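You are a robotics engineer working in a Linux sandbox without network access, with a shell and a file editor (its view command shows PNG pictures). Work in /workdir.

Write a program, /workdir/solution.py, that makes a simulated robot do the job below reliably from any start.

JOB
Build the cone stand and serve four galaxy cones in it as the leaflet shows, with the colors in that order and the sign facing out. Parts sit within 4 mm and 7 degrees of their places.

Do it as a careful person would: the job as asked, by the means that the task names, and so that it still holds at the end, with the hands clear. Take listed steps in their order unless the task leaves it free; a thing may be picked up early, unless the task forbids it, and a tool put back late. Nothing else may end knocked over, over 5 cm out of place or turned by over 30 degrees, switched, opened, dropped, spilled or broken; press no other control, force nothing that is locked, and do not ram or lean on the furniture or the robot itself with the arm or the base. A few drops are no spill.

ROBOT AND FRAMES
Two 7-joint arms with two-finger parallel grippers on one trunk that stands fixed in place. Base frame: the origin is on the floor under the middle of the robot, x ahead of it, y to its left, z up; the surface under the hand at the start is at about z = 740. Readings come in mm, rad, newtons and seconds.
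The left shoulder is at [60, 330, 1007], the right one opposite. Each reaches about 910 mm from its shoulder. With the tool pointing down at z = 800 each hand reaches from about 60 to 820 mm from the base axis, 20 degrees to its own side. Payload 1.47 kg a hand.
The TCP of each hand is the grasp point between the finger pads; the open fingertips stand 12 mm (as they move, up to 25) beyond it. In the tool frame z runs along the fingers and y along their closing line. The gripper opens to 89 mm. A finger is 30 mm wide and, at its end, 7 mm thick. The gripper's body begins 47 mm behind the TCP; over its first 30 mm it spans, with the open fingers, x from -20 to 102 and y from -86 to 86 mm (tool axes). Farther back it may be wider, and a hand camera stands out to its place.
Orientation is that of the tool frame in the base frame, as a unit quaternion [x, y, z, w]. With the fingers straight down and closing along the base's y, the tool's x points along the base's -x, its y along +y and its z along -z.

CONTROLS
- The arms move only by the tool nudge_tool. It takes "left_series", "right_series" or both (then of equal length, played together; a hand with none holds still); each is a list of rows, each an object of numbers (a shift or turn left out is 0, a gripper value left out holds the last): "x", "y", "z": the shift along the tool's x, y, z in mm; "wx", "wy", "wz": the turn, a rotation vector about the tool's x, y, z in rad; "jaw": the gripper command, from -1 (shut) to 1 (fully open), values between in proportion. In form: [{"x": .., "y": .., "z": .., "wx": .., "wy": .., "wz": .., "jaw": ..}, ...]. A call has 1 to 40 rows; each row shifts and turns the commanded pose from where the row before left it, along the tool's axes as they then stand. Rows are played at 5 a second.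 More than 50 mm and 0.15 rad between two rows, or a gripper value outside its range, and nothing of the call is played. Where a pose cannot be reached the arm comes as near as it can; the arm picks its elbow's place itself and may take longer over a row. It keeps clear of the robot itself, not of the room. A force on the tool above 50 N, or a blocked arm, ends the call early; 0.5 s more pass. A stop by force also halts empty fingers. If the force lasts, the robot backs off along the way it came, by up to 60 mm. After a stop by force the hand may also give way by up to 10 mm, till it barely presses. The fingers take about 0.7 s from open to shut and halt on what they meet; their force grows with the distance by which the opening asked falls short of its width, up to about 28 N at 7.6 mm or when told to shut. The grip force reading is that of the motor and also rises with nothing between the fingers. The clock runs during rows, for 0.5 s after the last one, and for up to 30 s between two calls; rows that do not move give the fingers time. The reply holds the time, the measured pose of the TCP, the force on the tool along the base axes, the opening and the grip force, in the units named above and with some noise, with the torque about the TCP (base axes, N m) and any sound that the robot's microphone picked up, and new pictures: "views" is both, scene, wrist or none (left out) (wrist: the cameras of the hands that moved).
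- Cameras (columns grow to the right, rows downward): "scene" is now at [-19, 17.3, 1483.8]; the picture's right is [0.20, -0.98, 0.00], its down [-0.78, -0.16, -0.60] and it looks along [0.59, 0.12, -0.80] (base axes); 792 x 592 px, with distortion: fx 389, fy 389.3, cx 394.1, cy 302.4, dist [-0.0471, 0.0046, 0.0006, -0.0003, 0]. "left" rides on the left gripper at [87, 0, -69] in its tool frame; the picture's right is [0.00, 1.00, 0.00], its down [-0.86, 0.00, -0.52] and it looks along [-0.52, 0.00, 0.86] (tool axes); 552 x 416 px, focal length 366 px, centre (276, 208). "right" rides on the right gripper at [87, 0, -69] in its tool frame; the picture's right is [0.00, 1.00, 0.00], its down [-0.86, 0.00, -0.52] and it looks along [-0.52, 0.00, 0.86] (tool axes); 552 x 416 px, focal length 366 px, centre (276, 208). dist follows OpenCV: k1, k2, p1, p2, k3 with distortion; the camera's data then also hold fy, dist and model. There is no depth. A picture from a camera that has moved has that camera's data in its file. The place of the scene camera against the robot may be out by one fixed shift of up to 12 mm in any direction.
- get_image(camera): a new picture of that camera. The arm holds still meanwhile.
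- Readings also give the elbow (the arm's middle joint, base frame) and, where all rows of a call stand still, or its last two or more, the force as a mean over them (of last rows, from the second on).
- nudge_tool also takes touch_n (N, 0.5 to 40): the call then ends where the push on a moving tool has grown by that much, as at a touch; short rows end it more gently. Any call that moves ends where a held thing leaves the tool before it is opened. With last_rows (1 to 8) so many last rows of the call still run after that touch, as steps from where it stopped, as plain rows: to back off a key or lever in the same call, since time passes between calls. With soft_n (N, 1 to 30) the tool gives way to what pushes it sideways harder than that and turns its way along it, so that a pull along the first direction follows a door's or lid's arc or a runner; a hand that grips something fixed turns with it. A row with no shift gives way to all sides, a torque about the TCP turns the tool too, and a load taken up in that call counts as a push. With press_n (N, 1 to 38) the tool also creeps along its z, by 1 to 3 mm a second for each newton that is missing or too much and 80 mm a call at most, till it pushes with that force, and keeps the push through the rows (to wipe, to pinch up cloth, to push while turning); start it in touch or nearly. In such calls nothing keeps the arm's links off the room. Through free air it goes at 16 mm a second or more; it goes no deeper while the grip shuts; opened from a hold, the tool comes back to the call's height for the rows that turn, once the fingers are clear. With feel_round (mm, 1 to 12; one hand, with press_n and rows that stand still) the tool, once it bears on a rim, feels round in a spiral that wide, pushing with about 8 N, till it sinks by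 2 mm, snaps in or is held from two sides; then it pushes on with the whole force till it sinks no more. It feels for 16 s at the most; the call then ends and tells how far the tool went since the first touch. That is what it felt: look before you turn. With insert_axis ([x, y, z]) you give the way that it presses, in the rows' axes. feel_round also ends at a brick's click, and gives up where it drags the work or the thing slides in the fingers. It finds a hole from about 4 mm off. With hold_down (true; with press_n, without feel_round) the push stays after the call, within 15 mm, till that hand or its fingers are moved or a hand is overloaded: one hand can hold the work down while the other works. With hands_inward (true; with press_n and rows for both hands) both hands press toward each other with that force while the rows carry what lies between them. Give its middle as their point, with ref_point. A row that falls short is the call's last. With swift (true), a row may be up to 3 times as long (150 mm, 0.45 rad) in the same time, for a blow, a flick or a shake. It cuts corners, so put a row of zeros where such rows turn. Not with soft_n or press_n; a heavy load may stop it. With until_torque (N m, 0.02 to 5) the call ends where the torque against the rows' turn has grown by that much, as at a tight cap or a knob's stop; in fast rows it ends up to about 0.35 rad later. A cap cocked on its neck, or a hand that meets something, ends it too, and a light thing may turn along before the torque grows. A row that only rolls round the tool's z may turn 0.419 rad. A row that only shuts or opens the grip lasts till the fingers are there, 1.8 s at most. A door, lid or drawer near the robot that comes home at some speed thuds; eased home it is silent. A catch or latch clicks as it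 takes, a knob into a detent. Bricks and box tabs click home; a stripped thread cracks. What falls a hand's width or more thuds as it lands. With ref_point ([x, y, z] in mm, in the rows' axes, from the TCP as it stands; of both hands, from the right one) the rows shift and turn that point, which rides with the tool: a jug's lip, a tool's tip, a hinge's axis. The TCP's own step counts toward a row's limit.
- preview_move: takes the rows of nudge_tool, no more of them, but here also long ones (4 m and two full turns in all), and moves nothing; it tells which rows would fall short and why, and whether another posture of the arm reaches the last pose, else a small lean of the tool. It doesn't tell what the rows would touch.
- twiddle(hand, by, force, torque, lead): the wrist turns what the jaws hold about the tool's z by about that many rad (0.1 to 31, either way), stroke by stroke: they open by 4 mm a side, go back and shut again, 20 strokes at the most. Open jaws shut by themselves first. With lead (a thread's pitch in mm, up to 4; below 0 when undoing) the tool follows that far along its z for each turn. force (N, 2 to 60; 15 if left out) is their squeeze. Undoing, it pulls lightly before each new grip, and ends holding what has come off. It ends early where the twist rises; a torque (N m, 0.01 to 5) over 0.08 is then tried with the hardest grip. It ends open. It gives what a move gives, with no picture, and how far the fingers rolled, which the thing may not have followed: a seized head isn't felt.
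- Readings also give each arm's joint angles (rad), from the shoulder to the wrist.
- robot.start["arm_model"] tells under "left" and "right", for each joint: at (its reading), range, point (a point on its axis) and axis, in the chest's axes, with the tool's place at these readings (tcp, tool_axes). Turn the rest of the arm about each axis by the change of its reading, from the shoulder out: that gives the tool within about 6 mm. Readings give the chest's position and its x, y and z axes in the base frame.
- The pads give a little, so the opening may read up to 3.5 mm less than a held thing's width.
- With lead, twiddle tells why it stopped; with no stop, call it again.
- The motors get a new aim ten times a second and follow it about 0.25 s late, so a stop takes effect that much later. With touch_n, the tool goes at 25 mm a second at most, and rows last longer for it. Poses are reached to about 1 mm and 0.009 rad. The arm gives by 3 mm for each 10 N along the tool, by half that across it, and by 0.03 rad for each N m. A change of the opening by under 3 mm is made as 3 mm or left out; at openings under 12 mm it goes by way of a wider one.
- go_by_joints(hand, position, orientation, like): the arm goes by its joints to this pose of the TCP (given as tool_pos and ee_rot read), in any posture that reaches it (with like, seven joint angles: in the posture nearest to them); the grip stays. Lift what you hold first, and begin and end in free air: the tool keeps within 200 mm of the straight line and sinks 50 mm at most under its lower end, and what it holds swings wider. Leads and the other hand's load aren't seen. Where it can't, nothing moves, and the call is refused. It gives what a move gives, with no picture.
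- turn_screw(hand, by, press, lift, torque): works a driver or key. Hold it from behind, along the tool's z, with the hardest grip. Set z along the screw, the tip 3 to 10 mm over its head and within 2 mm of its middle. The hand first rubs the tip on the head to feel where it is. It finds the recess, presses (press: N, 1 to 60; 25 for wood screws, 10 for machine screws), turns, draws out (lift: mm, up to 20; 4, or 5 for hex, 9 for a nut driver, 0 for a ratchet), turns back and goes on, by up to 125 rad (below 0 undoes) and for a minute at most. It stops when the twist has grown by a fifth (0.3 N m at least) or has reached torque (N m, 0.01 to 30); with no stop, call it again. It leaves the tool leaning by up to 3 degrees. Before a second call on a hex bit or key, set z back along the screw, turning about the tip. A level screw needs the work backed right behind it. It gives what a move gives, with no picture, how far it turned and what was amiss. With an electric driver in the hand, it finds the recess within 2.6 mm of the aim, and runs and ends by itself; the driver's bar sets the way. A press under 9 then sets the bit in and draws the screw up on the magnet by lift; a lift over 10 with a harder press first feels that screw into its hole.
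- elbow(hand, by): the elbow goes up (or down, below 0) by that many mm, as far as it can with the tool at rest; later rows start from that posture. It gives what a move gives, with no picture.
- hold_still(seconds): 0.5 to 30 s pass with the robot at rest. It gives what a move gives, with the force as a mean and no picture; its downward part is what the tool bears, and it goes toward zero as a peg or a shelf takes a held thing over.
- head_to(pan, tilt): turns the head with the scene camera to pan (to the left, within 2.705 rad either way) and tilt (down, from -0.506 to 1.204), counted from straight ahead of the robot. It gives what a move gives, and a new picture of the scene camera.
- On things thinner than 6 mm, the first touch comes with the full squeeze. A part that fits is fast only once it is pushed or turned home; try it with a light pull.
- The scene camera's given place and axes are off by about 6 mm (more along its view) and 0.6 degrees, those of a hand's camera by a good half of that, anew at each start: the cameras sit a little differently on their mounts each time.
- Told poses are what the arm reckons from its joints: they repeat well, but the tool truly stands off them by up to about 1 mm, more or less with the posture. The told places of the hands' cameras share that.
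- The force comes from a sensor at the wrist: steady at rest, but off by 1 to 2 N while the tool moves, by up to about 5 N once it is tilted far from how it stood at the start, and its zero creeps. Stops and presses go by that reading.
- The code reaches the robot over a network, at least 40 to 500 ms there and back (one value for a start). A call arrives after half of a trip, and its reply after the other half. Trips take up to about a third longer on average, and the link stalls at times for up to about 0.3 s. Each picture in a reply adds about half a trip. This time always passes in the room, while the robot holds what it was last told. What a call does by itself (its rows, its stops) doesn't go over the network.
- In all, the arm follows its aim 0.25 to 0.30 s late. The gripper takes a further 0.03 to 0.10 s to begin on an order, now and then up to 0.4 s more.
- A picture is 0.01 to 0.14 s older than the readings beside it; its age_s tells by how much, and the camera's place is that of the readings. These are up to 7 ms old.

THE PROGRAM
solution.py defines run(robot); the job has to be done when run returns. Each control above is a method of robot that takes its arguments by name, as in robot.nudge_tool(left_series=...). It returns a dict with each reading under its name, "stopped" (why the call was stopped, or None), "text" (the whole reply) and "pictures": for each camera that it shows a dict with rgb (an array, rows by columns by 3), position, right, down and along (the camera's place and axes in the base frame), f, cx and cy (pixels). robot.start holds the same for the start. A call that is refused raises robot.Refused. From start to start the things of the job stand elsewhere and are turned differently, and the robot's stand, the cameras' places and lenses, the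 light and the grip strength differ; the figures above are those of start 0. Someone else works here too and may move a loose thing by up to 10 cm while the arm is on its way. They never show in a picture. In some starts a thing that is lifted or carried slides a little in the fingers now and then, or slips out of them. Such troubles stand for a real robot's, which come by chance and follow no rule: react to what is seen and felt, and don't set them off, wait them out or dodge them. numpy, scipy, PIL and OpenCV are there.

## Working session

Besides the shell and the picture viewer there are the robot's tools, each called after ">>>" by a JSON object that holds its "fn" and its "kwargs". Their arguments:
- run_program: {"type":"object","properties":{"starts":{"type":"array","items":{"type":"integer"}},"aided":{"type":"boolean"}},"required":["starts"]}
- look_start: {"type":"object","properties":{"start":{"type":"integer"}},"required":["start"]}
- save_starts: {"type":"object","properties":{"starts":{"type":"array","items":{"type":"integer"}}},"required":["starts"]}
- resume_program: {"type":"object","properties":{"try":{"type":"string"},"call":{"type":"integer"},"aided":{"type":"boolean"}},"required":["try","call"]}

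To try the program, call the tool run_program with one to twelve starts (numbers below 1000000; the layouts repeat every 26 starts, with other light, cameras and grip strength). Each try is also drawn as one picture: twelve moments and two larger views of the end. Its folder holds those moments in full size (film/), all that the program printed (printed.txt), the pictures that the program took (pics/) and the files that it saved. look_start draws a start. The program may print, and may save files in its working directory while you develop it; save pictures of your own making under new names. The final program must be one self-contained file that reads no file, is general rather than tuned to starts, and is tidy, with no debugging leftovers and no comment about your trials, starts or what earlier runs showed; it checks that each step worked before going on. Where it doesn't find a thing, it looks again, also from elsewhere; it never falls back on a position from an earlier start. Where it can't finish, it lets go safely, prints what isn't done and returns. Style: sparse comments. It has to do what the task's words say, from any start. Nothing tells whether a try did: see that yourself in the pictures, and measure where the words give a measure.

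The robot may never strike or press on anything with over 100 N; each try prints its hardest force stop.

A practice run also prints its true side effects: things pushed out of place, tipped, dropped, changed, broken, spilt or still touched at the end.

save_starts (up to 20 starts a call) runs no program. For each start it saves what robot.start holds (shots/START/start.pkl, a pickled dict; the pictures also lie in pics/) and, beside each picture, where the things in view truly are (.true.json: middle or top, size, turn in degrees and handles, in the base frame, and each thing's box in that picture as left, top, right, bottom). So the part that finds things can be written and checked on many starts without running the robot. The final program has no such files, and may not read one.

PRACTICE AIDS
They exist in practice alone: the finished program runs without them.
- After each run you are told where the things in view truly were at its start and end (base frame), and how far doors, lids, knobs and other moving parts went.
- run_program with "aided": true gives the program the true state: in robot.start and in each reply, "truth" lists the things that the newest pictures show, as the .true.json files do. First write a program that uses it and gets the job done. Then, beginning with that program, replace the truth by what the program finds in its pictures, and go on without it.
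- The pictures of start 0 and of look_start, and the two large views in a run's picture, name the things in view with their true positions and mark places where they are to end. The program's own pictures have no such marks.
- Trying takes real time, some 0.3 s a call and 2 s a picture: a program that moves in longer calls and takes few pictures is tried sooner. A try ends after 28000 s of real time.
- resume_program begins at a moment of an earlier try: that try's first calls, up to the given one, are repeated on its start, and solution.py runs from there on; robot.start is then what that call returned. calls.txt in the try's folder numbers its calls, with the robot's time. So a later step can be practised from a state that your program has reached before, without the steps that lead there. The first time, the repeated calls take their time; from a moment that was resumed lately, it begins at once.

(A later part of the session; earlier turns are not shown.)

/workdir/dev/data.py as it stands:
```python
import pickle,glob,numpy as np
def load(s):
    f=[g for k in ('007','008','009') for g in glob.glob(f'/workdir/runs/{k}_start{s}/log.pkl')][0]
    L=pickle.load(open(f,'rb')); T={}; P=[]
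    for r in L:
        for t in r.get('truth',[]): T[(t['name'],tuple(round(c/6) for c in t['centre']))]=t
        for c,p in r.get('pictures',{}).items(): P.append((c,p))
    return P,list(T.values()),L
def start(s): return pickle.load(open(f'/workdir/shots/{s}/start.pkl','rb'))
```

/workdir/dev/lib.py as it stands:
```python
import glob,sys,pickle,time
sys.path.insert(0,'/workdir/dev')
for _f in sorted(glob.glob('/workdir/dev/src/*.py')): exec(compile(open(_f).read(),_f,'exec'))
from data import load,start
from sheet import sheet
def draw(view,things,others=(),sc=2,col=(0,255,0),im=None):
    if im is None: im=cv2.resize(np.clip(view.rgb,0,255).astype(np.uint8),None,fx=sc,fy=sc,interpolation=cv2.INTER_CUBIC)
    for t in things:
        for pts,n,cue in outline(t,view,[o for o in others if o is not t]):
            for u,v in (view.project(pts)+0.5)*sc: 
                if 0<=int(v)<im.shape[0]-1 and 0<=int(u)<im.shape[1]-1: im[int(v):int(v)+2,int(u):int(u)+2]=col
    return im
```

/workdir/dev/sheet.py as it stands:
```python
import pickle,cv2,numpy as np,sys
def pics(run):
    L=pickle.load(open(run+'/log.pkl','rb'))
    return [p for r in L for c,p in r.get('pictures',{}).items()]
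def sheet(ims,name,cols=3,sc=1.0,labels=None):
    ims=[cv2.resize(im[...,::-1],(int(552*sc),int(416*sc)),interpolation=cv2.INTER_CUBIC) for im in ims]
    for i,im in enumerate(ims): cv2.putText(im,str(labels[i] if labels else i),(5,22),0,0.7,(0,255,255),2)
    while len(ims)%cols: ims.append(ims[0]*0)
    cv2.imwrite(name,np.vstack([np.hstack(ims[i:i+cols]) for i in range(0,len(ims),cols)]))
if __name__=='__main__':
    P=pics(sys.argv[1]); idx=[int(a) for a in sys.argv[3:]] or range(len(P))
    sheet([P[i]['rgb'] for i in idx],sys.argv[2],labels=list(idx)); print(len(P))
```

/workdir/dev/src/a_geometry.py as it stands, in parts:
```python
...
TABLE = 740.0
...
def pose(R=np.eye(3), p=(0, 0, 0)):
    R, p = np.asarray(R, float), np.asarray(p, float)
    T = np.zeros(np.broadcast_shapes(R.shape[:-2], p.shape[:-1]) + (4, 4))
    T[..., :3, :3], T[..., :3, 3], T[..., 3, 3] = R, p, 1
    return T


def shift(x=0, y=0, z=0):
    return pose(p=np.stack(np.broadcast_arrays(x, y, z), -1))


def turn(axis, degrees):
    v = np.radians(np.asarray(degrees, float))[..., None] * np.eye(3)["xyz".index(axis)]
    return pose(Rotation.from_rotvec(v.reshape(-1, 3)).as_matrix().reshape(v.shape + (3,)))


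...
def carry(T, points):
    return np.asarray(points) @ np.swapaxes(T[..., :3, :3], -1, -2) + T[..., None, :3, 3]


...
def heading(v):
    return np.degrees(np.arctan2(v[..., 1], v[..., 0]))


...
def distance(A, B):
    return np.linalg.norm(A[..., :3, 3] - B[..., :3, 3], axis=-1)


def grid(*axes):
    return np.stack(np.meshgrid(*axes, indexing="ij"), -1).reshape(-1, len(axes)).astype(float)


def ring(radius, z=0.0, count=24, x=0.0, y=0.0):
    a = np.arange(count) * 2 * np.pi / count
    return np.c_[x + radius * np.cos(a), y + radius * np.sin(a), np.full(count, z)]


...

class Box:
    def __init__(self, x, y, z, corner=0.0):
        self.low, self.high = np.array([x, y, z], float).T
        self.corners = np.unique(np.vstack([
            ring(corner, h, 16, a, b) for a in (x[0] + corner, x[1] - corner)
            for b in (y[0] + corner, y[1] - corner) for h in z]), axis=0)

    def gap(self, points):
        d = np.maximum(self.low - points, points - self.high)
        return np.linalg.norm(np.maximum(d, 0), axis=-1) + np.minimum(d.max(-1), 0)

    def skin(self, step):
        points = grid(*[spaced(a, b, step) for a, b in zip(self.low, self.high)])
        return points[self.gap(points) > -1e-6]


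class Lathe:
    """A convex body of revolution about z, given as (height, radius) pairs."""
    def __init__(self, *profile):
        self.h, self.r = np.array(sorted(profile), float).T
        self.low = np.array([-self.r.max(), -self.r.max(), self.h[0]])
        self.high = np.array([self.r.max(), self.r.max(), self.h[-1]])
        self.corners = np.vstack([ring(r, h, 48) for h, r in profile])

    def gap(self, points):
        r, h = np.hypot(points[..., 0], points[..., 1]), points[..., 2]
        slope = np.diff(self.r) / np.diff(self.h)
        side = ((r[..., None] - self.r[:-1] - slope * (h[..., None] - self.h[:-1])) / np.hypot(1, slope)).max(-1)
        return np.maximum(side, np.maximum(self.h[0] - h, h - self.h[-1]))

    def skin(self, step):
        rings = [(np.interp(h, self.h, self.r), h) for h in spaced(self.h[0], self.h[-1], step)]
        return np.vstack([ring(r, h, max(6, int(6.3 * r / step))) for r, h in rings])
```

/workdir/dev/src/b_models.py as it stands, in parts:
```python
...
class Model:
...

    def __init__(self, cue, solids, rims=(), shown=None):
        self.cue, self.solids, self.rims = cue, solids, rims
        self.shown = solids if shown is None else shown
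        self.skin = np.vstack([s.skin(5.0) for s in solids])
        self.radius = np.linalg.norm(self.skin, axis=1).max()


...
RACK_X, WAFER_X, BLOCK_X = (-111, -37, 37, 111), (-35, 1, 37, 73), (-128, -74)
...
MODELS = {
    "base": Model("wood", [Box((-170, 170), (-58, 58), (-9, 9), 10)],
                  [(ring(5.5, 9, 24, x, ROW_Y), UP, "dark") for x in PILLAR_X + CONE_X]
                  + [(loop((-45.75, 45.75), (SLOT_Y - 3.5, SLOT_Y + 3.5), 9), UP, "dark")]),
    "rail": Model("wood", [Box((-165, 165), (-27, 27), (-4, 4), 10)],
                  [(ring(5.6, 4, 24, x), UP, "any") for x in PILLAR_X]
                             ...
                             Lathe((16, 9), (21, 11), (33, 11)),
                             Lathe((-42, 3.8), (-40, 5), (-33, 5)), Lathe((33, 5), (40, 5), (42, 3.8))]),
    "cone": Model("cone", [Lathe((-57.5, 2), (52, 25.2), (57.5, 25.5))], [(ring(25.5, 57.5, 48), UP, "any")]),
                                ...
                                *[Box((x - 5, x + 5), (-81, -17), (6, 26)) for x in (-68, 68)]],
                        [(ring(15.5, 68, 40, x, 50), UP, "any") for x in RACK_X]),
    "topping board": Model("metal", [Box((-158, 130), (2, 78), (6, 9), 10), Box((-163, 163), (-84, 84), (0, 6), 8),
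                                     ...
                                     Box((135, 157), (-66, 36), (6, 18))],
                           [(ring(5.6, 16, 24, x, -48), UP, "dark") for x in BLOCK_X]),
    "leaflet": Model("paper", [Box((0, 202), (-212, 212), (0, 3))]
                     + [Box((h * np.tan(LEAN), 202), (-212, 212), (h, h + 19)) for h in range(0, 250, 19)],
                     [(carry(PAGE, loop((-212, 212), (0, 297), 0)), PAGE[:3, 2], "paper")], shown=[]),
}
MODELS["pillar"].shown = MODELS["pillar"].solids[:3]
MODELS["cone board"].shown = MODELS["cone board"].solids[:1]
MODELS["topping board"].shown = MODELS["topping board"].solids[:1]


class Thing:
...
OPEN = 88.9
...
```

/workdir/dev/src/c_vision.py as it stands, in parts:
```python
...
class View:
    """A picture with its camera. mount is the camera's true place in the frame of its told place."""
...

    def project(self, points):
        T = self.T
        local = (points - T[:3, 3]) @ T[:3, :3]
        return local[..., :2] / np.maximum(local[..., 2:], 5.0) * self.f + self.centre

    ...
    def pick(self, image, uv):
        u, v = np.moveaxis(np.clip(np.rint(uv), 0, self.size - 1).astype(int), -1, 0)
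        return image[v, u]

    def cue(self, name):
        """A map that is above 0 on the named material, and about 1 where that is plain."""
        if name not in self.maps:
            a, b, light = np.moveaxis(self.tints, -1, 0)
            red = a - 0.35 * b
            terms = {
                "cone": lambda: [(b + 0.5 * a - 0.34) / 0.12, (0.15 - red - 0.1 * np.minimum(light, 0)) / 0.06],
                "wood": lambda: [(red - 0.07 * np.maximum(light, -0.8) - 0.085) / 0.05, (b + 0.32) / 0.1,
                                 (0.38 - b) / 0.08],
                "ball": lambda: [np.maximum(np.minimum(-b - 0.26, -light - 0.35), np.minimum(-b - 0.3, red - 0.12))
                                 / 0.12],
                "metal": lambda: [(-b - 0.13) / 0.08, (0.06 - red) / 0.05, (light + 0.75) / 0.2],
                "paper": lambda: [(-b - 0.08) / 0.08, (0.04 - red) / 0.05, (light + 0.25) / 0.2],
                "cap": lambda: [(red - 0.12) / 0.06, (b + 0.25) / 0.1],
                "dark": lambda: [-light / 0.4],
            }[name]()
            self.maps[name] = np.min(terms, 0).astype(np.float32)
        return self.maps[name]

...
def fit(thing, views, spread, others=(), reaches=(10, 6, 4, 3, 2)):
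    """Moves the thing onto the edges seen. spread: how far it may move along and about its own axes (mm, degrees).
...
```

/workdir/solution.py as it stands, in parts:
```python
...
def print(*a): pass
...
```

View /workdir/start0/pics/000_scene.png

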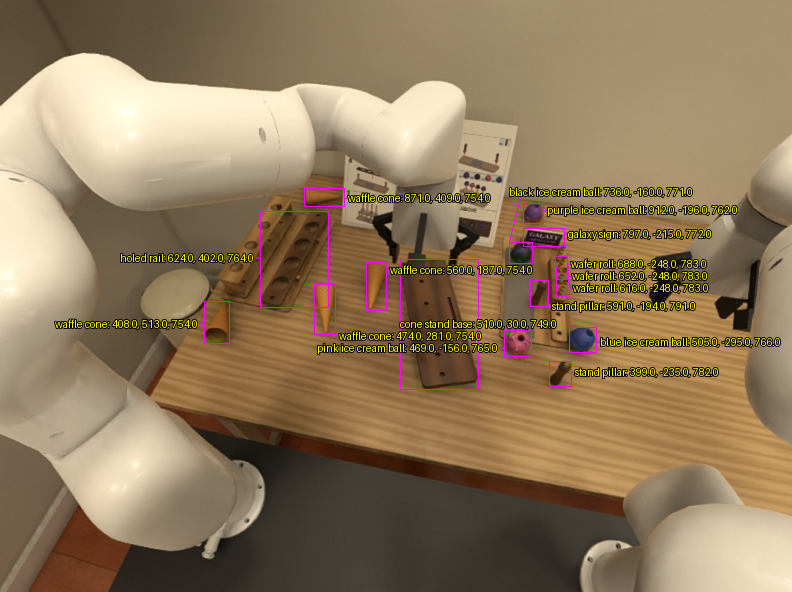

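```bash
cd /workdir/dev; ls ../view ../runs | head -80; python3 -c "
from data import *
for s in (0,17):
    P,T,L=load(s)
    for t in T: print(t)
    print()
"
```

```text
../runs:
002_start1
004_start1
006_start17
007_start0
007_start2
007_start3
008_start1
008_start10
008_start11
008_start12
008_start13
008_start14
008_start4
008_start5
008_start6
008_start7
008_start8
008_start9
009_start15
009_start16
009_start17
009_start18
009_start19
009_start20
009_start21
009_start22
009_start23
009_start24
009_start25

../view:
a.png
b.png
e0.png
e1.png
e2.png
e3.png
e4.png
e5.png
e6.png
m0.png
m1.png
m2.png
{'name': 'cone stand base', 'centre': [510.0, 30.0, 749.0], 'size': [340.0, 116.0, 18.0], 'yaw': 19.0, 'tilt': 0, 'foot_top_z': [740.0, 758.0]}
{'name': 'galaxy sign', 'centre': [797.0, -215.0, 772.0], 'size': [90.0, 6.0, 52.0], 'yaw': -90.0, 'tilt': 0, 'foot_top_z': [746.0, 798.0]}
{'name': 'stand pillar', 'centre': [591.0, -194.0, 791.0], 'size': [22.0, 22.0, 84.0], 'yaw': 63.0, 'tilt': 0, 'foot_top_z': [749.0, 833.0]}
{'name': 'stand pillar', 'centre': [399.0, -235.0, 782.0], 'size': [22.0, 22.0, 84.0], 'yaw': 17.0, 'tilt': 0, 'foot_top_z': [740.0, 824.0]}
{'name': 'holed rail', 'centre': [624.0, 402.0, 764.0], 'size': [330.0, 54.0, 8.0], 'yaw': -3.0, 'tilt': 0, 'foot_top_z': [760.0, 768.0]}
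{'name': 'waffle cone', 'centre': [474.0, 281.0, 754.0], 'size': [51.0, 51.0, 115.0], 'yaw': -79.0, 'tilt': 78, 'foot_top_z': [708.0, 800.0]}
{'name': 'blue ice cream ball', 'centre': [505.0, -295.0, 766.0], 'size': [54.0, 54.0, 45.0], 'yaw': -135.0, 'tilt': 15, 'foot_top_z': [734.0, 798.0]}
{'name': 'wafer roll', 'centre': [616.0, -248.0, 783.0], 'size': [11.0, 11.0, 75.0], 'yaw': -90.0, 'tilt': 0, 'foot_top_z': [746.0, 821.0]}
{'name': 'waffle cone', 'centre': [408.0, 513.0, 754.0], 'size': [51.0, 51.0, 115.0], 'yaw': 51.0, 'tilt': 78, 'foot_top_z': [715.0, 793.0]}
{'name': 'pink ice cream ball', 'centre': [469.0, -156.0, 765.0], 'size': [54.0, 54.0, 45.0], 'yaw': 16.0, 'tilt': 13, 'foot_top_z': [736.0, 795.0]}
{'name': 'wafer roll', 'centre': [652.0, -248.0, 783.0], 'size': [11.0, 11.0, 75.0], 'yaw': -90.0, 'tilt': 0, 'foot_top_z': [746.0, 821.0]}
{'name': 'waffle cone', 'centre': [871.0, 409.0, 754.0], 'size': [51.0, 51.0, 115.0], 'yaw': -155.0, 'tilt': 78, 'foot_top_z': [718.0, 791.0]}
{'name': 'black ice cream ball', 'centre': [736.0, -160.0, 771.0], 'size': [54.0, 54.0, 45.0], 'yaw': 50.0, 'tilt': 0, 'foot_top_z': [749.0, 794.0]}
{'name': 'wafer roll', 'centre': [688.0, -248.0, 783.0], 'size': [11.0, 11.0, 75.0], 'yaw': -90.0, 'tilt': 0, 'foot_top_z': [746.0, 821.0]}
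{'name': 'waffle cone', 'centre': [560.0, 187.0, 754.0], 'size': [51.0, 51.0, 115.0], 'yaw': 95.0, 'tilt': 78, 'foot_top_z': [718.0, 791.0]}
{'name': 'purple ice cream ball', 'centre': [912.0, -196.0, 762.0], 'size': [54.0, 54.0, 45.0], 'yaw': 155.0, 'tilt': 0, 'foot_top_z': [740.0, 785.0]}

{'name': 'cone stand base', 'centre': [591.0, 206.0, 749.0], 'size': [340.0, 116.0, 18.0], 'yaw': -86.0, 'tilt': 0, 'foot_top_z': [740.0, 758.0]}
{'name': 'galaxy sign', 'centre': [835.0, -116.0, 772.0], 'size': [90.0, 6.0, 52.0], 'yaw': -87.0, 'tilt': 0, 'foot_top_z': [746.0, 798.0]}
{'name': 'stand pillar', 'centre': [464.0, 154.0, 782.0], 'size': [22.0, 22.0, 84.0], 'yaw': -39.0, 'tilt': 0, 'foot_top_z': [740.0, 824.0]}
{'name': 'stand pillar', 'centre': [488.0, -23.0, 751.0], 'size': [22.0, 22.0, 84.0], 'yaw': -108.0, 'tilt': 90, 'foot_top_z': [738.0, 763.0]}
{'name': 'holed rail', 'centre': [651.0, 471.0, 764.0], 'size': [330.0, 54.0, 8.0], 'yaw': 0.0, 'tilt': 0, 'foot_top_z': [760.0, 768.0]}
{'name': 'waffle cone', 'centre': [605.0, 634.0, 754.0], 'size': [51.0, 51.0, 115.0], 'yaw': 91.0, 'tilt': 78, 'foot_top_z': [718.0, 791.0]}
{'name': 'blue ice cream ball', 'centre': [613.0, -22.0, 767.0], 'size': [54.0, 54.0, 45.0], 'yaw': 107.0, 'tilt': 28, 'foot_top_z': [732.0, 802.0]}
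{'name': 'wafer roll', 'centre': [656.0, -158.0, 783.0], 'size': [11.0, 11.0, 75.0], 'yaw': -87.0, 'tilt': 0, 'foot_top_z': [746.0, 821.0]}
{'name': 'waffle cone', 'centre': [345.0, 349.0, 754.0], 'size': [51.0, 51.0, 115.0], 'yaw': 17.0, 'tilt': 78, 'foot_top_z': [718.0, 791.0]}
{'name': 'pink ice cream ball', 'centre': [427.0, -208.0, 762.0], 'size': [54.0, 54.0, 45.0], 'yaw': -59.0, 'tilt': 0, 'foot_top_z': [740.0, 785.0]}
{'name': 'wafer roll', 'centre': [692.0, -156.0, 783.0], 'size': [11.0, 11.0, 75.0], 'yaw': -87.0, 'tilt': 0, 'foot_top_z': [746.0, 821.0]}
{'name': 'waffle cone', 'centre': [875.0, 642.0, 754.0], 'size': [51.0, 51.0, 115.0], 'yaw': 36.0, 'tilt': 79, 'foot_top_z': [712.0, 795.0]}
{'name': 'black ice cream ball', 'centre': [461.0, -69.0, 762.0], 'size': [54.0, 54.0, 45.0], 'yaw': 147.0, 'tilt': 0, 'foot_top_z': [740.0, 785.0]}
{'name': 'wafer roll', 'centre': [728.0, -155.0, 783.0], 'size': [11.0, 11.0, 75.0], 'yaw': -87.0, 'tilt': 0, 'foot_top_z': [746.0, 821.0]}
{'name': 'waffle cone', 'centre': [889.0, 482.0, 754.0], 'size': [51.0, 51.0, 115.0], 'yaw': -57.0, 'tilt': 79, 'foot_top_z': [712.0, 795.0]}
{'name': 'purple ice cream ball', 'centre': [461.0, 64.0, 762.0], 'size': [54.0, 54.0, 45.0], 'yaw': -149.0, 'tilt': 0, 'foot_top_z': [740.0, 785.0]}
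```

```bash
cd /workdir/dev; cat > t_show.py <<'E'
from lib import *
s=int(sys.argv[1]); P,T,L=load(s)
idx=[int(a) for a in sys.argv[2:]] or [0,1,2,3,4,5,8,9,10]
sheet([P[i][1]['rgb'] for i in idx],'../view/a.png',labels=idx)
E
python3 t_show.py 17
```

```text
(no output)
```

View /workdir/view/a.png

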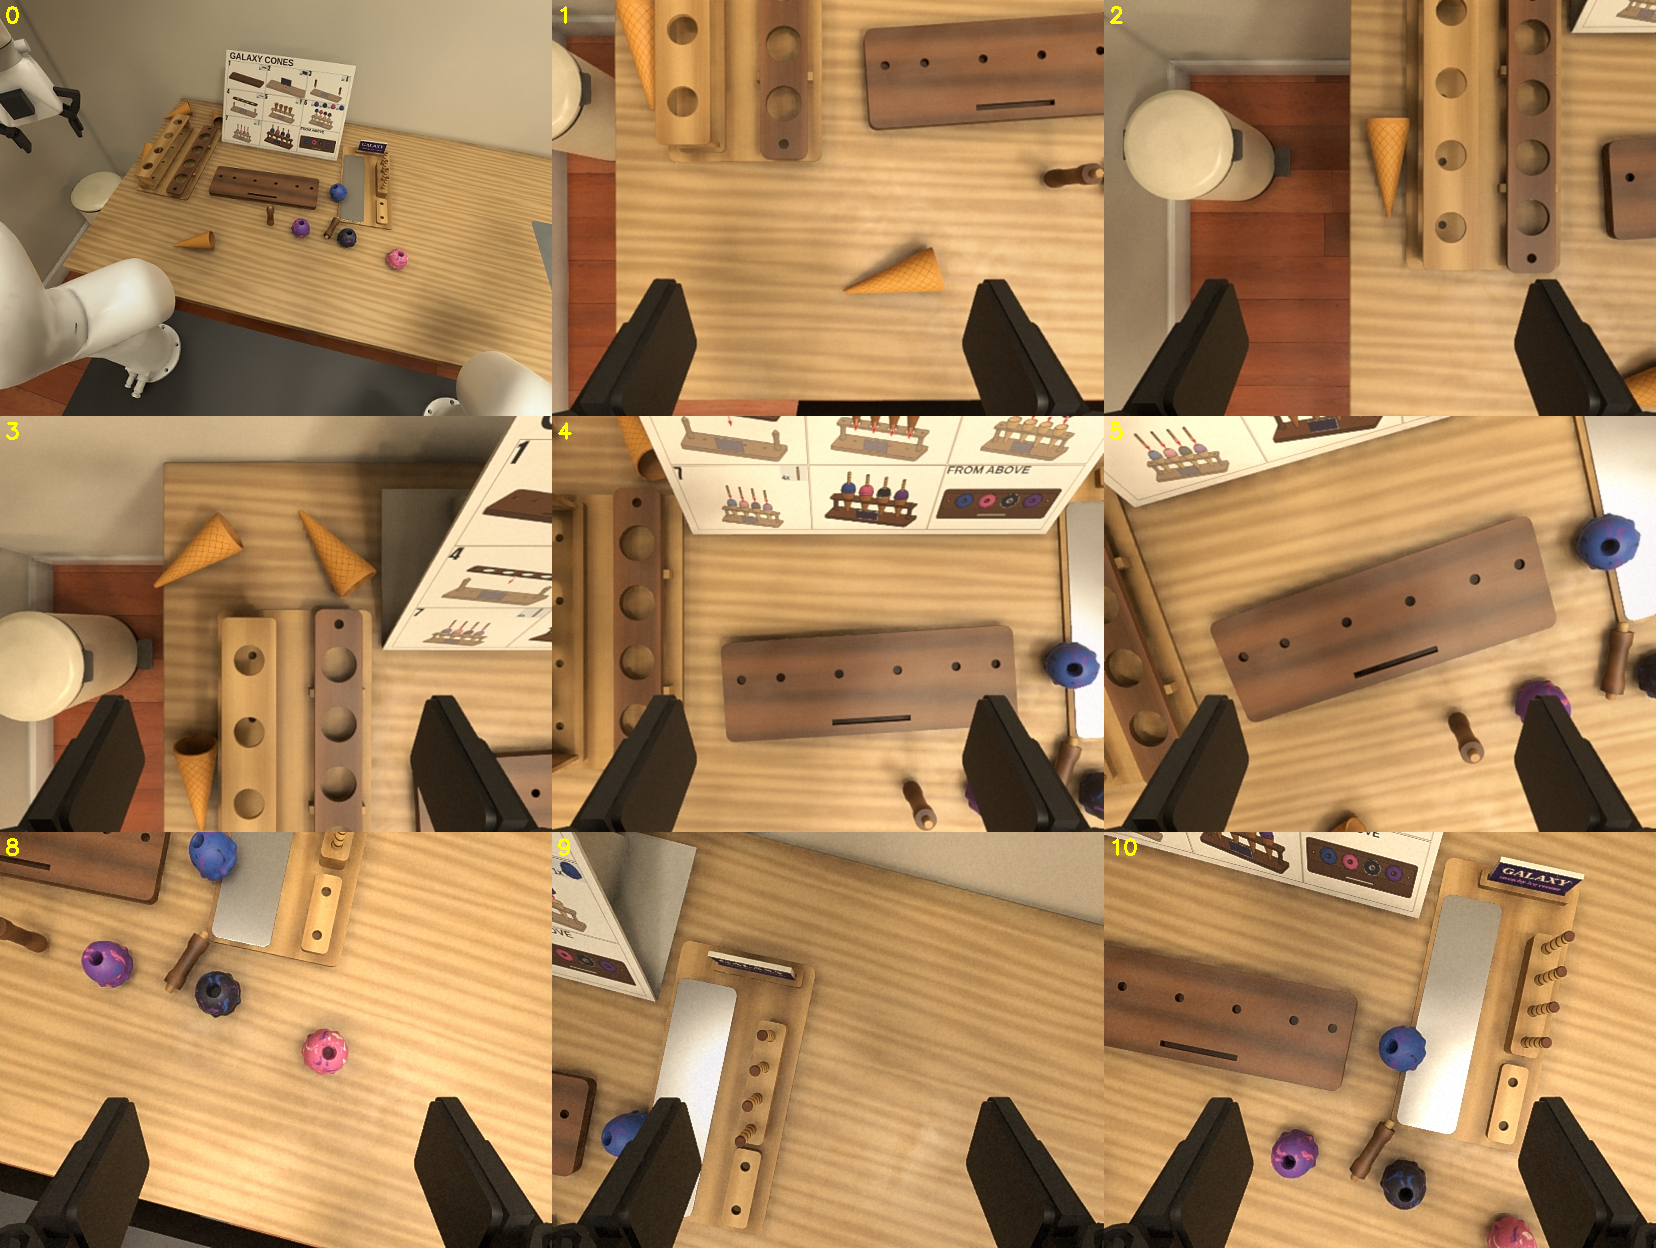

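```bash
cd /workdir/dev; cat > t_reach.py <<'E'
from lib import *
SL=np.array([60,330]);SR=np.array([60,-330])
def d(p): return f"{np.linalg.norm(p[:2]-SL):.0f}/{np.linalg.norm(p[:2]-SR):.0f}"
for s in range(26):
    P,T,L=load(s); g=lambda n:[t for t in T if n in t['name']]
    b=g('base')[0]; B=shift(*b['centre'])@turn('z',b['yaw'])
    c=lambda t:np.array(t['centre'])
    print(s,'base',b['centre'][:2],b['yaw'],'slot',d(carry(B,[[0,-42,0]])[0]),'holes',[d(carry(B,[[x,14,0]])[0]) for x in (-148,-102,102,148)],'sign',g('sign')[0]['centre'][:2],g('sign')[0]['yaw'],d(c(g('sign')[0])))
    print('    pil',[d(c(t)) for t in g('pillar')],'ball',[d(c(t)) for t in g('ball')],'waf',[d(c(t)) for t in g('wafer')][:1],'cone',[d(c(t)) for t in g('waffle')],'rail',g('rail')[0]['centre'][:2])
S=start(0); print(S['arm_model']['left']['range'],S['arm_model']['right']['range'])
E
python3 t_reach.py
```

```text
0 base [510.0, 30.0] 19.0 slot 575/564 holes ['453/446', '473/487', '598/677', '632/721'] sign [797.0, -215.0] -90.0 917/746
    pil ['746/548', '659/352'] ball ['767/446', '635/444', '835/697', '1001/862'] waf ['802/562'] cone ['417/738', '393/912', '815/1097', '520/719'] rail [624.0, 402.0]
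1 base [545.0, 71.0] 2.0 slot 572/605 holes ['419/530', '456/562', '634/720', '676/759'] sign [797.0, -115.0] -90.0 861/768
    pil ['574/761', '542/353'] ball ['764/701', '489/750', '822/634', '663/600'] waf ['733/585'] cone ['520/844', '630/838', '658/941', '847/1185'] rail [623.0, 481.0]
2 base [544.0, 174.0] 172.0 slot 503/733 holes ['657/785', '611/753', '412/632', '367/611'] sign [797.0, -165.0] -90.0 888/755
    pil ['759/483', '731/568'] ball ['634/665', '518/568', '741/664', '851/620'] waf ['767/571'] cone ['690/1123', '563/1054', '446/808', '788/1187'] rail [651.0, 421.0]
3 base [467.0, 157.0] 153.0 slot 447/676 holes ['589/670', '543/652', '340/606', '294/605'] sign [797.0, -115.0] -90.0 861/768
    pil ['838/653', '648/788'] ball ['713/637', '474/400', '698/749', '589/422'] waf ['733/585'] cone ['521/842', '387/936', '837/1164', '729/1177'] rail [651.0, 471.0]
4 base [464.0, 126.0] 5.0 slot 476/581 holes ['326/524', '361/551', '536/695', '578/732'] sign [797.0, -215.0] -90.0 917/746
    pil ['574/421', '878/619'] ball ['656/367', '714/550', '1002/876', '511/507'] waf ['802/562'] cone ['382/822', '459/741', '691/1089', '825/1127'] rail [651.0, 371.0]
5 base [450.0, 120.0] -175.0 slot 421/625 holes ['579/701', '538/664', '372/516', '340/488'] sign [797.0, -165.0] -90.0 888/755
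    pil ['624/630', '549/542'] ball ['986/840', '867/635', '780/705', '721/622'] waf ['767/571'] cone ['541/1038', '304/768', '541/848', '730/1141'] rail [651.0, 421.0]
6 base [511.0, 140.0] -40.0 slot 479/609 holes ['357/672', '398/667', '591/680', '636/691'] sign [866.0, -238.0] -94.0 986/811
    pil ['643/472', '742/688'] ball ['672/355', '599/512', '670/583', '764/566'] waf ['856/627'] cone ['342/836', '678/891', '670/1063', '852/1172'] rail [701.0, 371.0]
7 base [445.0, 74.0] -22.0 slot 473/519 holes ['315/536', '360/543', '560/615', '606/639'] sign [797.0, -215.0] -90.0 917/746
    pil ['762/588', '836/703'] ball ['926/665', '661/751', '1028/834', '706/502'] waf ['802/562'] cone ['508/974', '432/738', '559/815', '416/886'] rail [651.0, 371.0]
8 base [506.0, 132.0] -10.0 slot 500/608 holes ['342/586', '386/604', '585/715', '630/745'] sign [797.0, -215.0] -90.0 917/746
    pil ['601/367', '472/452'] ball ['542/536', '653/292', '832/525', '984/870'] waf ['802/562'] cone ['340/786', '677/1090', '593/1027', '823/1157'] rail [651.0, 371.0]
9 base [531.0, 202.0] -173.0 slot 474/739 holes ['632/819', '588/782', '402/627', '363/597'] sign [797.0, -215.0] -90.0 917/746
    pil ['838/543', '1022/838'] ball ['764/667', '475/552', '691/747', '629/368'] waf ['802/562'] cone ['331/850', '509/987', '856/1176', '683/1095'] rail [651.0, 371.0]
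10 base [433.0, 38.0] -174.0 slot 446/551 holes ['597/639', '560/600', '418/439', '394/408'] sign [797.0, -215.0] -90.0 917/746
    pil ['689/669', '665/516'] ball ['779/629', '861/574', '1000/834', '622/795'] waf ['802/562'] cone ['335/663', '623/1043', '301/809', '513/740'] rail [651.0, 371.0]
11 base [659.0, 193.0] -80.0 slot 576/760 holes ['587/892', '596/864', '673/760', '697/743'] sign [797.0, -115.0] -90.0 861/768
    pil ['692/446', '462/506'] ball ['467/647', '788/591', '958/861', '550/389'] waf ['733/585'] cone ['255/666', '467/807', '852/1191', '617/1111'] rail [651.0, 471.0]
12 base [487.0, 191.0] -1.0 slot 463/641 holes ['305/606', '348/628', '544/751', '589/784'] sign [779.0, -228.0] -78.0 910/726
    pil ['550/346', '624/511'] ball ['761/574', '584/604', '532/482', '702/445'] waf ['833/550'] cone ['661/913', '831/1079', '467/966', '621/1045'] rail [651.0, 371.0]
13 base [443.0, 75.0] 93.0 slot 494/589 holes ['552/456', '518/481', '395/623', '377/660'] sign [797.0, -215.0] -90.0 917/746
    pil ['845/711', '591/386'] ball ['743/591', '899/628', '979/860', '695/787'] waf ['802/562'] cone ['326/774', '648/1063', '513/971', '607/853'] rail [651.0, 371.0]
14 base [631.0, 100.0] -88.0 slot 577/681 holes ['586/819', '595/788', '675/674', '701/654'] sign [797.0, -215.0] -90.0 917/746
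    pil ['867/603', '963/846'] ball ['752/571', '473/671', '486/583', '561/440'] waf ['802/562'] cone ['754/1131', '625/1061', '367/814', '716/1064'] rail [651.0, 371.0]
15 base [615.0, 127.0] -95.0 slot 551/690 holes ['585/838', '587/803', '638/663', '658/636'] sign [808.0, -228.0] -84.0 933/755
    pil ['937/641', '515/461'] ball ['727/486', '462/431', '851/699', '1008/874'] waf ['836/574'] cone ['420/897', '399/587', '320/723', '532/998'] rail [651.0, 371.0]
16 base [433.0, 201.0] 77.0 slot 436/666 holes ['423/508', '405/550', '383/740', '393/784'] sign [797.0, -115.0] -90.0 861/768
    pil ['699/827', '517/497'] ball ['765/713', '544/367', '929/868', '568/779'] waf ['733/585'] cone ['604/932', '313/821', '386/953', '704/1163'] rail [651.0, 471.0]
17 base [591.0, 206.0] -86.0 slot 505/723 holes ['535/869', '538/835', '596/703', '618/678'] sign [835.0, -116.0] -87.0 894/804
    pil ['441/630', '555/527'] ball ['656/633', '651/387', '566/478', '481/562'] waf ['770/620'] cone ['624/1107', '286/736', '873/1268', '843/1160'] rail [651.0, 471.0]
18 base [472.0, 106.0] -14.0 slot 481/564 holes ['323/556', '367/570', '566/667', '611/695'] sign [847.0, -215.0] -90.0 957/795
    pil ['586/540', '849/704'] ball ['791/485', '742/683', '939/686', '521/379'] waf ['837/612'] cone ['419/864', '866/1162', '808/1169', '765/1098'] rail [701.0, 371.0]
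19 base [497.0, 248.0] 173.0 slot 444/761 holes ['593/798', '547/770', '344/666', '299/650'] sign [766.0, -228.0] -99.0 900/713
    pil ['541/556', '523/604'] ball ['615/700', '719/693', '690/798', '712/406'] waf ['768/531'] cone ['610/1059', '710/903', '417/931', '740/1143'] rail [701.0, 421.0]
20 base [475.0, 172.0] -153.0 slot 414/669 holes ['563/785', '527/741', '395/553', '375/512'] sign [797.0, -215.0] -90.0 917/746
    pil ['688/330', '599/594'] ball ['640/516', '667/634', '994/821', '537/466'] waf ['802/562'] cone ['686/1100', '344/781', '474/976', '821/1121'] rail [651.0, 371.0]
21 base [650.0, 138.0] -91.0 slot 580/721 holes ['608/864', '612/832', '670/705', '691/681'] sign [797.0, -215.0] -90.0 917/746
    pil ['670/482', '925/705'] ball ['723/615', '419/552', '1006/872', '546/535'] waf ['802/562'] cone ['364/653', '633/1063', '539/1013', '776/1156'] rail [591.0, 383.0]
22 base [678.0, 136.0] -84.0 slot 609/738 holes ['618/871', '628/842', '707/740', '731/722'] sign [771.0, -210.0] -90.0 893/721
    pil ['586/554', '586/637'] ball ['1027/844', '499/756', '790/630', '502/674'] waf ['781/538'] cone ['314/765', '761/1161', '668/1110', '843/1184'] rail [701.0, 421.0]
23 base [633.0, 163.0] -101.0 slot 555/731 holes ['615/884', '610/846', '628/689', '641/656'] sign [819.0, -183.0] -89.0 916/773
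    pil ['565/386', '649/424'] ball ['574/471', '489/610', '835/725', '739/573'] waf ['798/590'] cone ['306/765', '367/658', '791/1188', '655/1100'] rail [651.0, 421.0]
24 base [647.0, 120.0] -91.0 slot 584/707 holes ['607/849', '612/817', '676/693', '697/670'] sign [797.0, -165.0] -90.0 888/755
    pil ['679/352', '543/605'] ball ['792/530', '618/392', '807/711', '462/523'] waf ['767/571'] cone ['408/899', '364/697', '646/934', '681/1118'] rail [682.0, 436.0]
25 base [621.0, 285.0] 173.0 slot 566/867 holes ['710/916', '664/885', '460/766', '414/744'] sign [847.0, -65.0] -90.0 881/830
    pil ['443/608', '665/816'] ball ['554/711', '531/603', '719/808', '836/698'] waf ['742/649'] cone ['547/1079', '442/975', '798/1199', '721/1160'] rail [630.0, 456.0]
[[-3.05433, 3.05433], [-2.02458, 2.05949], [-3.05433, 3.05433], [-0.05236, 3.15905], [-3.05433, 3.05433], [-1.65806, 3.10669], [-3.05433, 3.05433]] [[-3.05433, 3.05433], [-2.02458, 2.05949], [-3.05433, 3.05433], [-0.05236, 3.15905], [-3.05433, 3.05433], [-1.65806, 3.10669], [-3.05433, 3.05433]]
```

```bash
cd /workdir/dev; cat > src/d_search.py <<'E'


# ---------------------------------------------------------------- searching pictures

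def resting(kind):
    """The ways in which a thing can rest, as poses over the origin."""
    def spun(T, step, span=360):
        return turn("z", np.arange(0, span, step)) @ T

    level = shift(z=TABLE)
    return level @ np.concatenate({
        "base": lambda: [spun(shift(z=9), 5, 180)],
        "rail": lambda: [spun(shift(z=22), 4, 180)],
        "topping board": lambda: [spun(shift(14, -40), 5, 180)],
        "leaflet": lambda: [turn("z", np.arange(-40, 41, 5)) @ shift(-6)],
        "cone": lambda: [spun(shift(z=14) @ turn("y", 78.3), 15)],
        "pillar": lambda: [shift(z=np.array([42, 51])), spun(shift(z=12) @ turn("y", 90), 15, 180)],
        "ball": lambda: [shift(z=np.array([23, 31]))],
        "wafer": lambda: [spun(shift(z=7) @ turn("y", 90), 10, 180)],
        "sign": lambda: [spun(shift(z=5) @ turn("x", -90), 10, 180)],
    }[kind]())


def likeness(kind, T, views, masks):
    """For each pose, how far the views show the kind's material inside its outline and none just outside."""
    model = MODELS[kind]
    sums = np.zeros((4, len(T)))
    for view, mask in zip(views, masks):
        shown = np.flatnonzero(np.abs(view.project(T[:, :3, 3]) - view.centre).max(1) < 450)
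        if not len(shown):
            continue
        hull = view.project(carry(T[shown], model.hull)).astype(np.float32)
        ways = ring(1, 0, 12)[:, :2].astype(np.float32)
        corners = np.take_along_axis(hull, (hull @ ways.T).argmax(1)[..., None], 1)
        margin = 5 * view.f[0] / distance(T[shown], view.T) + 1
        corners = corners + ways * margin[:, None, None]
        sides = np.roll(corners, -1, 1) - corners
        outside = np.concatenate([corners + sides * t for t in (0.15, 0.5, 0.85)], 1)
        lengths = np.tile(np.linalg.norm(sides, axis=2), 3)
        inside = view.project(carry(T[shown], model.core))
        cue = np.clip(view.cue(model.material) * 2, -1, 1)
        for i, (uv, w) in enumerate([(inside, 1 / len(model.core)), (outside, lengths / lengths.sum(1)[:, None])]):
            w = w * view.pick(mask, uv)
            sums[2 * i, shown] += (w * view.pick(cue, uv)).sum(1)
            sums[2 * i + 1, shown] += w.sum(1)
    return 0.6 * sums[0] / (sums[1] + 0.2) - 0.4 * sums[2] / (sums[3] + 0.2)


def search(kind, views, ignored, count, area=((200, 1000), (-560, 720))):
    """The likeliest poses of a kind of thing on the table, best first, with their scores."""
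    ways, model = resting(kind), MODELS[kind]
    masks = [view.without(ignored) for view in views]
    step = 5 if model.radius < 70 else 10
    spots = grid(np.arange(*area[0], step), np.arange(*area[1], step), [0])
    poses = []
    for level in np.unique(ways[:, 2, 3].round()):
        uvs = [view.project(spots + [0, 0, level]) for view in views]
        seen = [view.pick(mask, uv) for view, mask, uv in zip(views, masks, uvs)]
        votes = sum(w * (view.pick(view.cue(model.material), uv) > 0) for view, w, uv in zip(views, seen, uvs))
        seeds = spots[votes > 0.3 * sum(seen)]
        poses.append((pose(p=seeds)[:, None] @ ways[ways[:, 2, 3].round() == level]).reshape(-1, 4, 4))
    poses = np.concatenate(poses)
    scores = np.concatenate([likeness(kind, part, views, masks) for part in np.array_split(poses, len(poses) // 4000 + 1)])
    found = []
    while len(found) < count and len(poses) and scores.max() > 0.2:
        best = Thing(kind, poses[scores.argmax()])
        found.append((best, scores.max()))
        keep = best.gap(poses[:, :3, 3]) > (8 if model.radius < 70 else 20)
        poses, scores = poses[keep], scores[keep]
    return found
E
python3 - <<'E'
import re
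p='/workdir/dev/src/b_models.py'; s=open(p).read()
s=s.replace('''    def __init__(self, cue, solids, rims=(), shown=None):
        self.cue, self.solids, self.rims = cue, solids, rims
        self.shown = solids if shown is None else shown
        self.skin = np.vstack([s.skin(5.0) for s in solids])
        self.radius = np.linalg.norm(self.skin, axis=1).max()
''','''    def __init__(self, cue, solids, rims=(), shown=None, material=None):
        self.cue, self.material, self.solids, self.rims = cue, material or cue, solids, rims
        self.shown = solids[:shown]
        self.skin = np.vstack([s.skin(5.0) for s in solids])
        self.radius = np.linalg.norm(self.skin, axis=1).max()
        if self.shown:
            self.hull = scattered(np.vstack([s.corners for s in self.shown]), 32)
            body = np.vstack([s.skin(3.0) for s in self.shown])
        else:
            self.hull = rims[0][0]
            body = np.random.default_rng(0).dirichlet([0.5] * 4, 2000) @ self.hull
        middle = (body.min(0) + body.max(0)) / 2
        self.core = middle + (scattered(body, 40) - middle) * ([0.6, 0.6, 0.8] if self.radius < 70 else [0.96, 0.87, 1])
''')
s=s.replace('''Lathe((33, 5), (40, 5), (42, 3.8))]),''','''Lathe((33, 5), (40, 5), (42, 3.8))], shown=3),''')
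s=s.replace('''for x in RACK_X]),''','''for x in RACK_X], shown=1),''')
s=s.replace('''for x in BLOCK_X]),''','''for x in BLOCK_X], shown=1),''')
s=s.replace('shown=[]),','shown=0),')
s=s.replace('''MODELS["pillar"].shown = MODELS["pillar"].solids[:3]
MODELS["cone board"].shown = MODELS["cone board"].solids[:1]
MODELS["topping board"].shown = MODELS["topping board"].solids[:1]
''','')
open(p,'w').write(s)
p='/workdir/dev/src/a_geometry.py'; s=open(p).read()
s=s.replace('''class Box:''','''def scattered(points, count):
    """Some of the points, as far from each other as may be."""
    chosen, gaps = [], np.linalg.norm(points - points.mean(0), axis=1)
    for _ in range(count):
        chosen.append(points[gaps.argmax()])
        gaps = np.minimum(gaps if len(chosen) > 1 else np.inf, np.linalg.norm(points - chosen[-1], axis=1))
    return np.array(chosen)


class Box:''')
open(p,'w').write(s)
p='/workdir/dev/src/c_vision.py'; s=open(p).read()
s=s.replace('''    def project(self, points):''','''    def without(self, things):
        """The mask of what is in view, less the things."""
        mask = np.zeros(self.size[::-1], np.uint8)
        for thing in things:
            for solid in thing.model.shown or thing.model.solids:
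                corners = np.clip(self.project(carry(thing.T, solid.corners)), -2e4, 2e4)
                cv2.fillConvexPoly(mask, cv2.convexHull(corners.astype(np.int32)), 1)
        return self.free * (1 - cv2.dilate(mask, np.ones((5, 5), np.uint8)))

    def project(self, points):''')
s=s.replace('''                                 (0.38 - b) / 0.08],''','''                                 (0.38 - b) / 0.08, (0.36 - red) / 0.06],''')
open(p,'w').write(s)
E
cat > t_search.py <<'E'
from lib import *
CAL=pickle.load(open('cal.pkl','rb'))
def views(s,idx=(0,1,2,3,4,8,9,10)):
    P,T,L=load(s)
    return [View(p,CAL.get((s,c),(np.eye(4),))[0],None if c=='scene' else OPEN) for i,(c,p) in enumerate(P) if i in idx],T
def err(t,T,name):
    e=[t.p-x['centre'] for x in T if name in x['name']]; e=min(e,key=np.linalg.norm); return np.linalg.norm(e).round(0)
if __name__=='__main__':
  for s in [int(a) for a in sys.argv[1:]] or range(26):
    V,T=views(s); t0=time.time()
    (lf,sc),=search('leaflet',V[:1],[],1,((650,950),(-200,400)))
    lf,sh,n=fit(lf,V[:5],(15,15,.1,.1,.1,4),reaches=(14,10,6,4,3,2))
    print(s,'leaflet',lf.p.round(),heading(lf.T[:3,0]).round(1),round(sc,2),round(sh,2),round(time.time()-t0,1))
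    for k,ig,n,name in [('base',[lf],1,'base'),('rail',None,1,'rail'),('topping board',[lf],1,'sign')]:
        t0=time.time()
        r=search(k,V[1:],ig or [lf,base],n)
        if k=='base': base=r[0][0]
        if k=='rail': rail=r[0][0]
        print('   ',k,[(float(err(t,T,name)),round(float(sc),2)) for t,sc in r],round(time.time()-t0,1),end='')
    print()
    for k,ig,n,name in [('cone',[lf],6,'waffle'),('pillar',[lf,base,rail],4,'pillar'),('ball',[lf],6,'ball')]:
        t0=time.time()
        r=search(k,V[1:],ig,n)
        print('   ',k,[(float(err(t,T,name)),round(float(sc),2)) for t,sc in r],round(time.time()-t0,1))
E
python3 t_search.py 0 1 14 17 25
```

```text
0 leaflet [772. 118. 740.] -1.2 0.4 0.67 0.3
    base [(0.0, 0.82)] 3.2    rail [(74.0, 0.4)] 2.5    topping board [(157.0, 0.78)] 1.2
    cone [(1.0, 0.89), (5.0, 0.86), (1.0, 0.84), (4.0, 0.82), (30.0, 0.59), (56.0, 0.54)] 1.6
    pillar [(1.0, 0.85), (5.0, 0.76), (847.0, 0.61), (635.0, 0.59)] 2.8
    ball [(6.0, 0.9), (1.0, 0.83), (2.0, 0.83), (3.0, 0.67), (32.0, 0.2)] 0.1
1 leaflet [740. 192. 740.] 0.3 0.37 0.29 0.2
    base [(5.0, 0.77)] 2.1    rail [(7.0, 0.38)] 1.4    topping board [(157.0, 0.71)] 0.8
    cone [(4.0, 0.88), (0.0, 0.85), (7.0, 0.8), (0.0, 0.77), (50.0, 0.4), (64.0, 0.4)] 1.5
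    pillar [(5.0, 0.77), (4.0, 0.77), (516.0, 0.58), (572.0, 0.54)] 1.4
    ball [(3.0, 0.91), (9.0, 0.9), (4.0, 0.81), (1.0, 0.78)] 0.1
14 leaflet [770. 103. 740.] 0.0 0.41 0.68 0.2
    base [(1.0, 0.59)] 3.1    rail [(2.0, 0.46)] 2.4    topping board [(157.0, 0.74)] 1.1
    cone [(5.0, 0.87), (5.0, 0.78), (10.0, 0.7), (53.0, 0.56), (37.0, 0.49), (59.0, 0.49)] 1.7
    pillar [(4.0, 0.83), (3.0, 0.83), (980.0, 0.57), (975.0, 0.51)] 3.0
    ball [(2.0, 0.9), (2.0, 0.87), (3.0, 0.87), (2.0, 0.79)] 0.2
17 leaflet [875. 143. 740.] -0.8 0.37 0.12 0.2
    base [(6.0, 0.62)] 2.6    rail [(2.0, 0.43)] 2.0    topping board [(154.0, 0.7)] 2.3
    cone [(1.0, 0.9), (4.0, 0.84), (6.0, 0.83), (3.0, 0.79), (50.0, 0.45), (67.0, 0.36)] 1.2
    pillar [(1.0, 0.86), (3.0, 0.83), (343.0, 0.68), (609.0, 0.59)] 2.1
    ball [(6.0, 0.89), (12.0, 0.88), (4.0, 0.85), (5.0, 0.78)] 0.2
25 leaflet [908. 172. 740.] 1.7 0.38 0.14 0.2
    base [(5.0, 0.73)] 2.8    rail [(401.0, 0.53)] 1.8    topping board [(167.0, 0.8)] 2.2
    cone [(4.0, 0.89), (8.0, 0.83), (8.0, 0.81), (7.0, 0.78), (48.0, 0.54), (70.0, 0.5)] 1.5
    pillar [(2.0, 0.84), (5.0, 0.79), (135.0, 0.64), (389.0, 0.59)] 2.1
    ball [(8.0, 0.91), (4.0, 0.82), (4.0, 0.82), (9.0, 0.81), (356.0, 0.38), (374.0, 0.31)] 0.2
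```

```bash
cd /workdir/dev; cat > t_cue.py <<'E'
from t_search import *
s=int(sys.argv[1]); V,T=views(s); ims=[]
for i in [int(a) for a in sys.argv[3:]]:
    v=V[i]; ims.append(np.clip(v.rgb,0,255).astype(np.uint8))
    for c in sys.argv[2].split(','):
        m=(np.clip(v.cue(c),-1,1)*127+128).astype(np.uint8); ims.append(np.dstack([m]*3))
sheet(ims,'../view/a.png',cols=1+len(sys.argv[2].split(',')))
E
python3 t_cue.py 25 wood,paper 0 3 4
```

```text
(no output)
```

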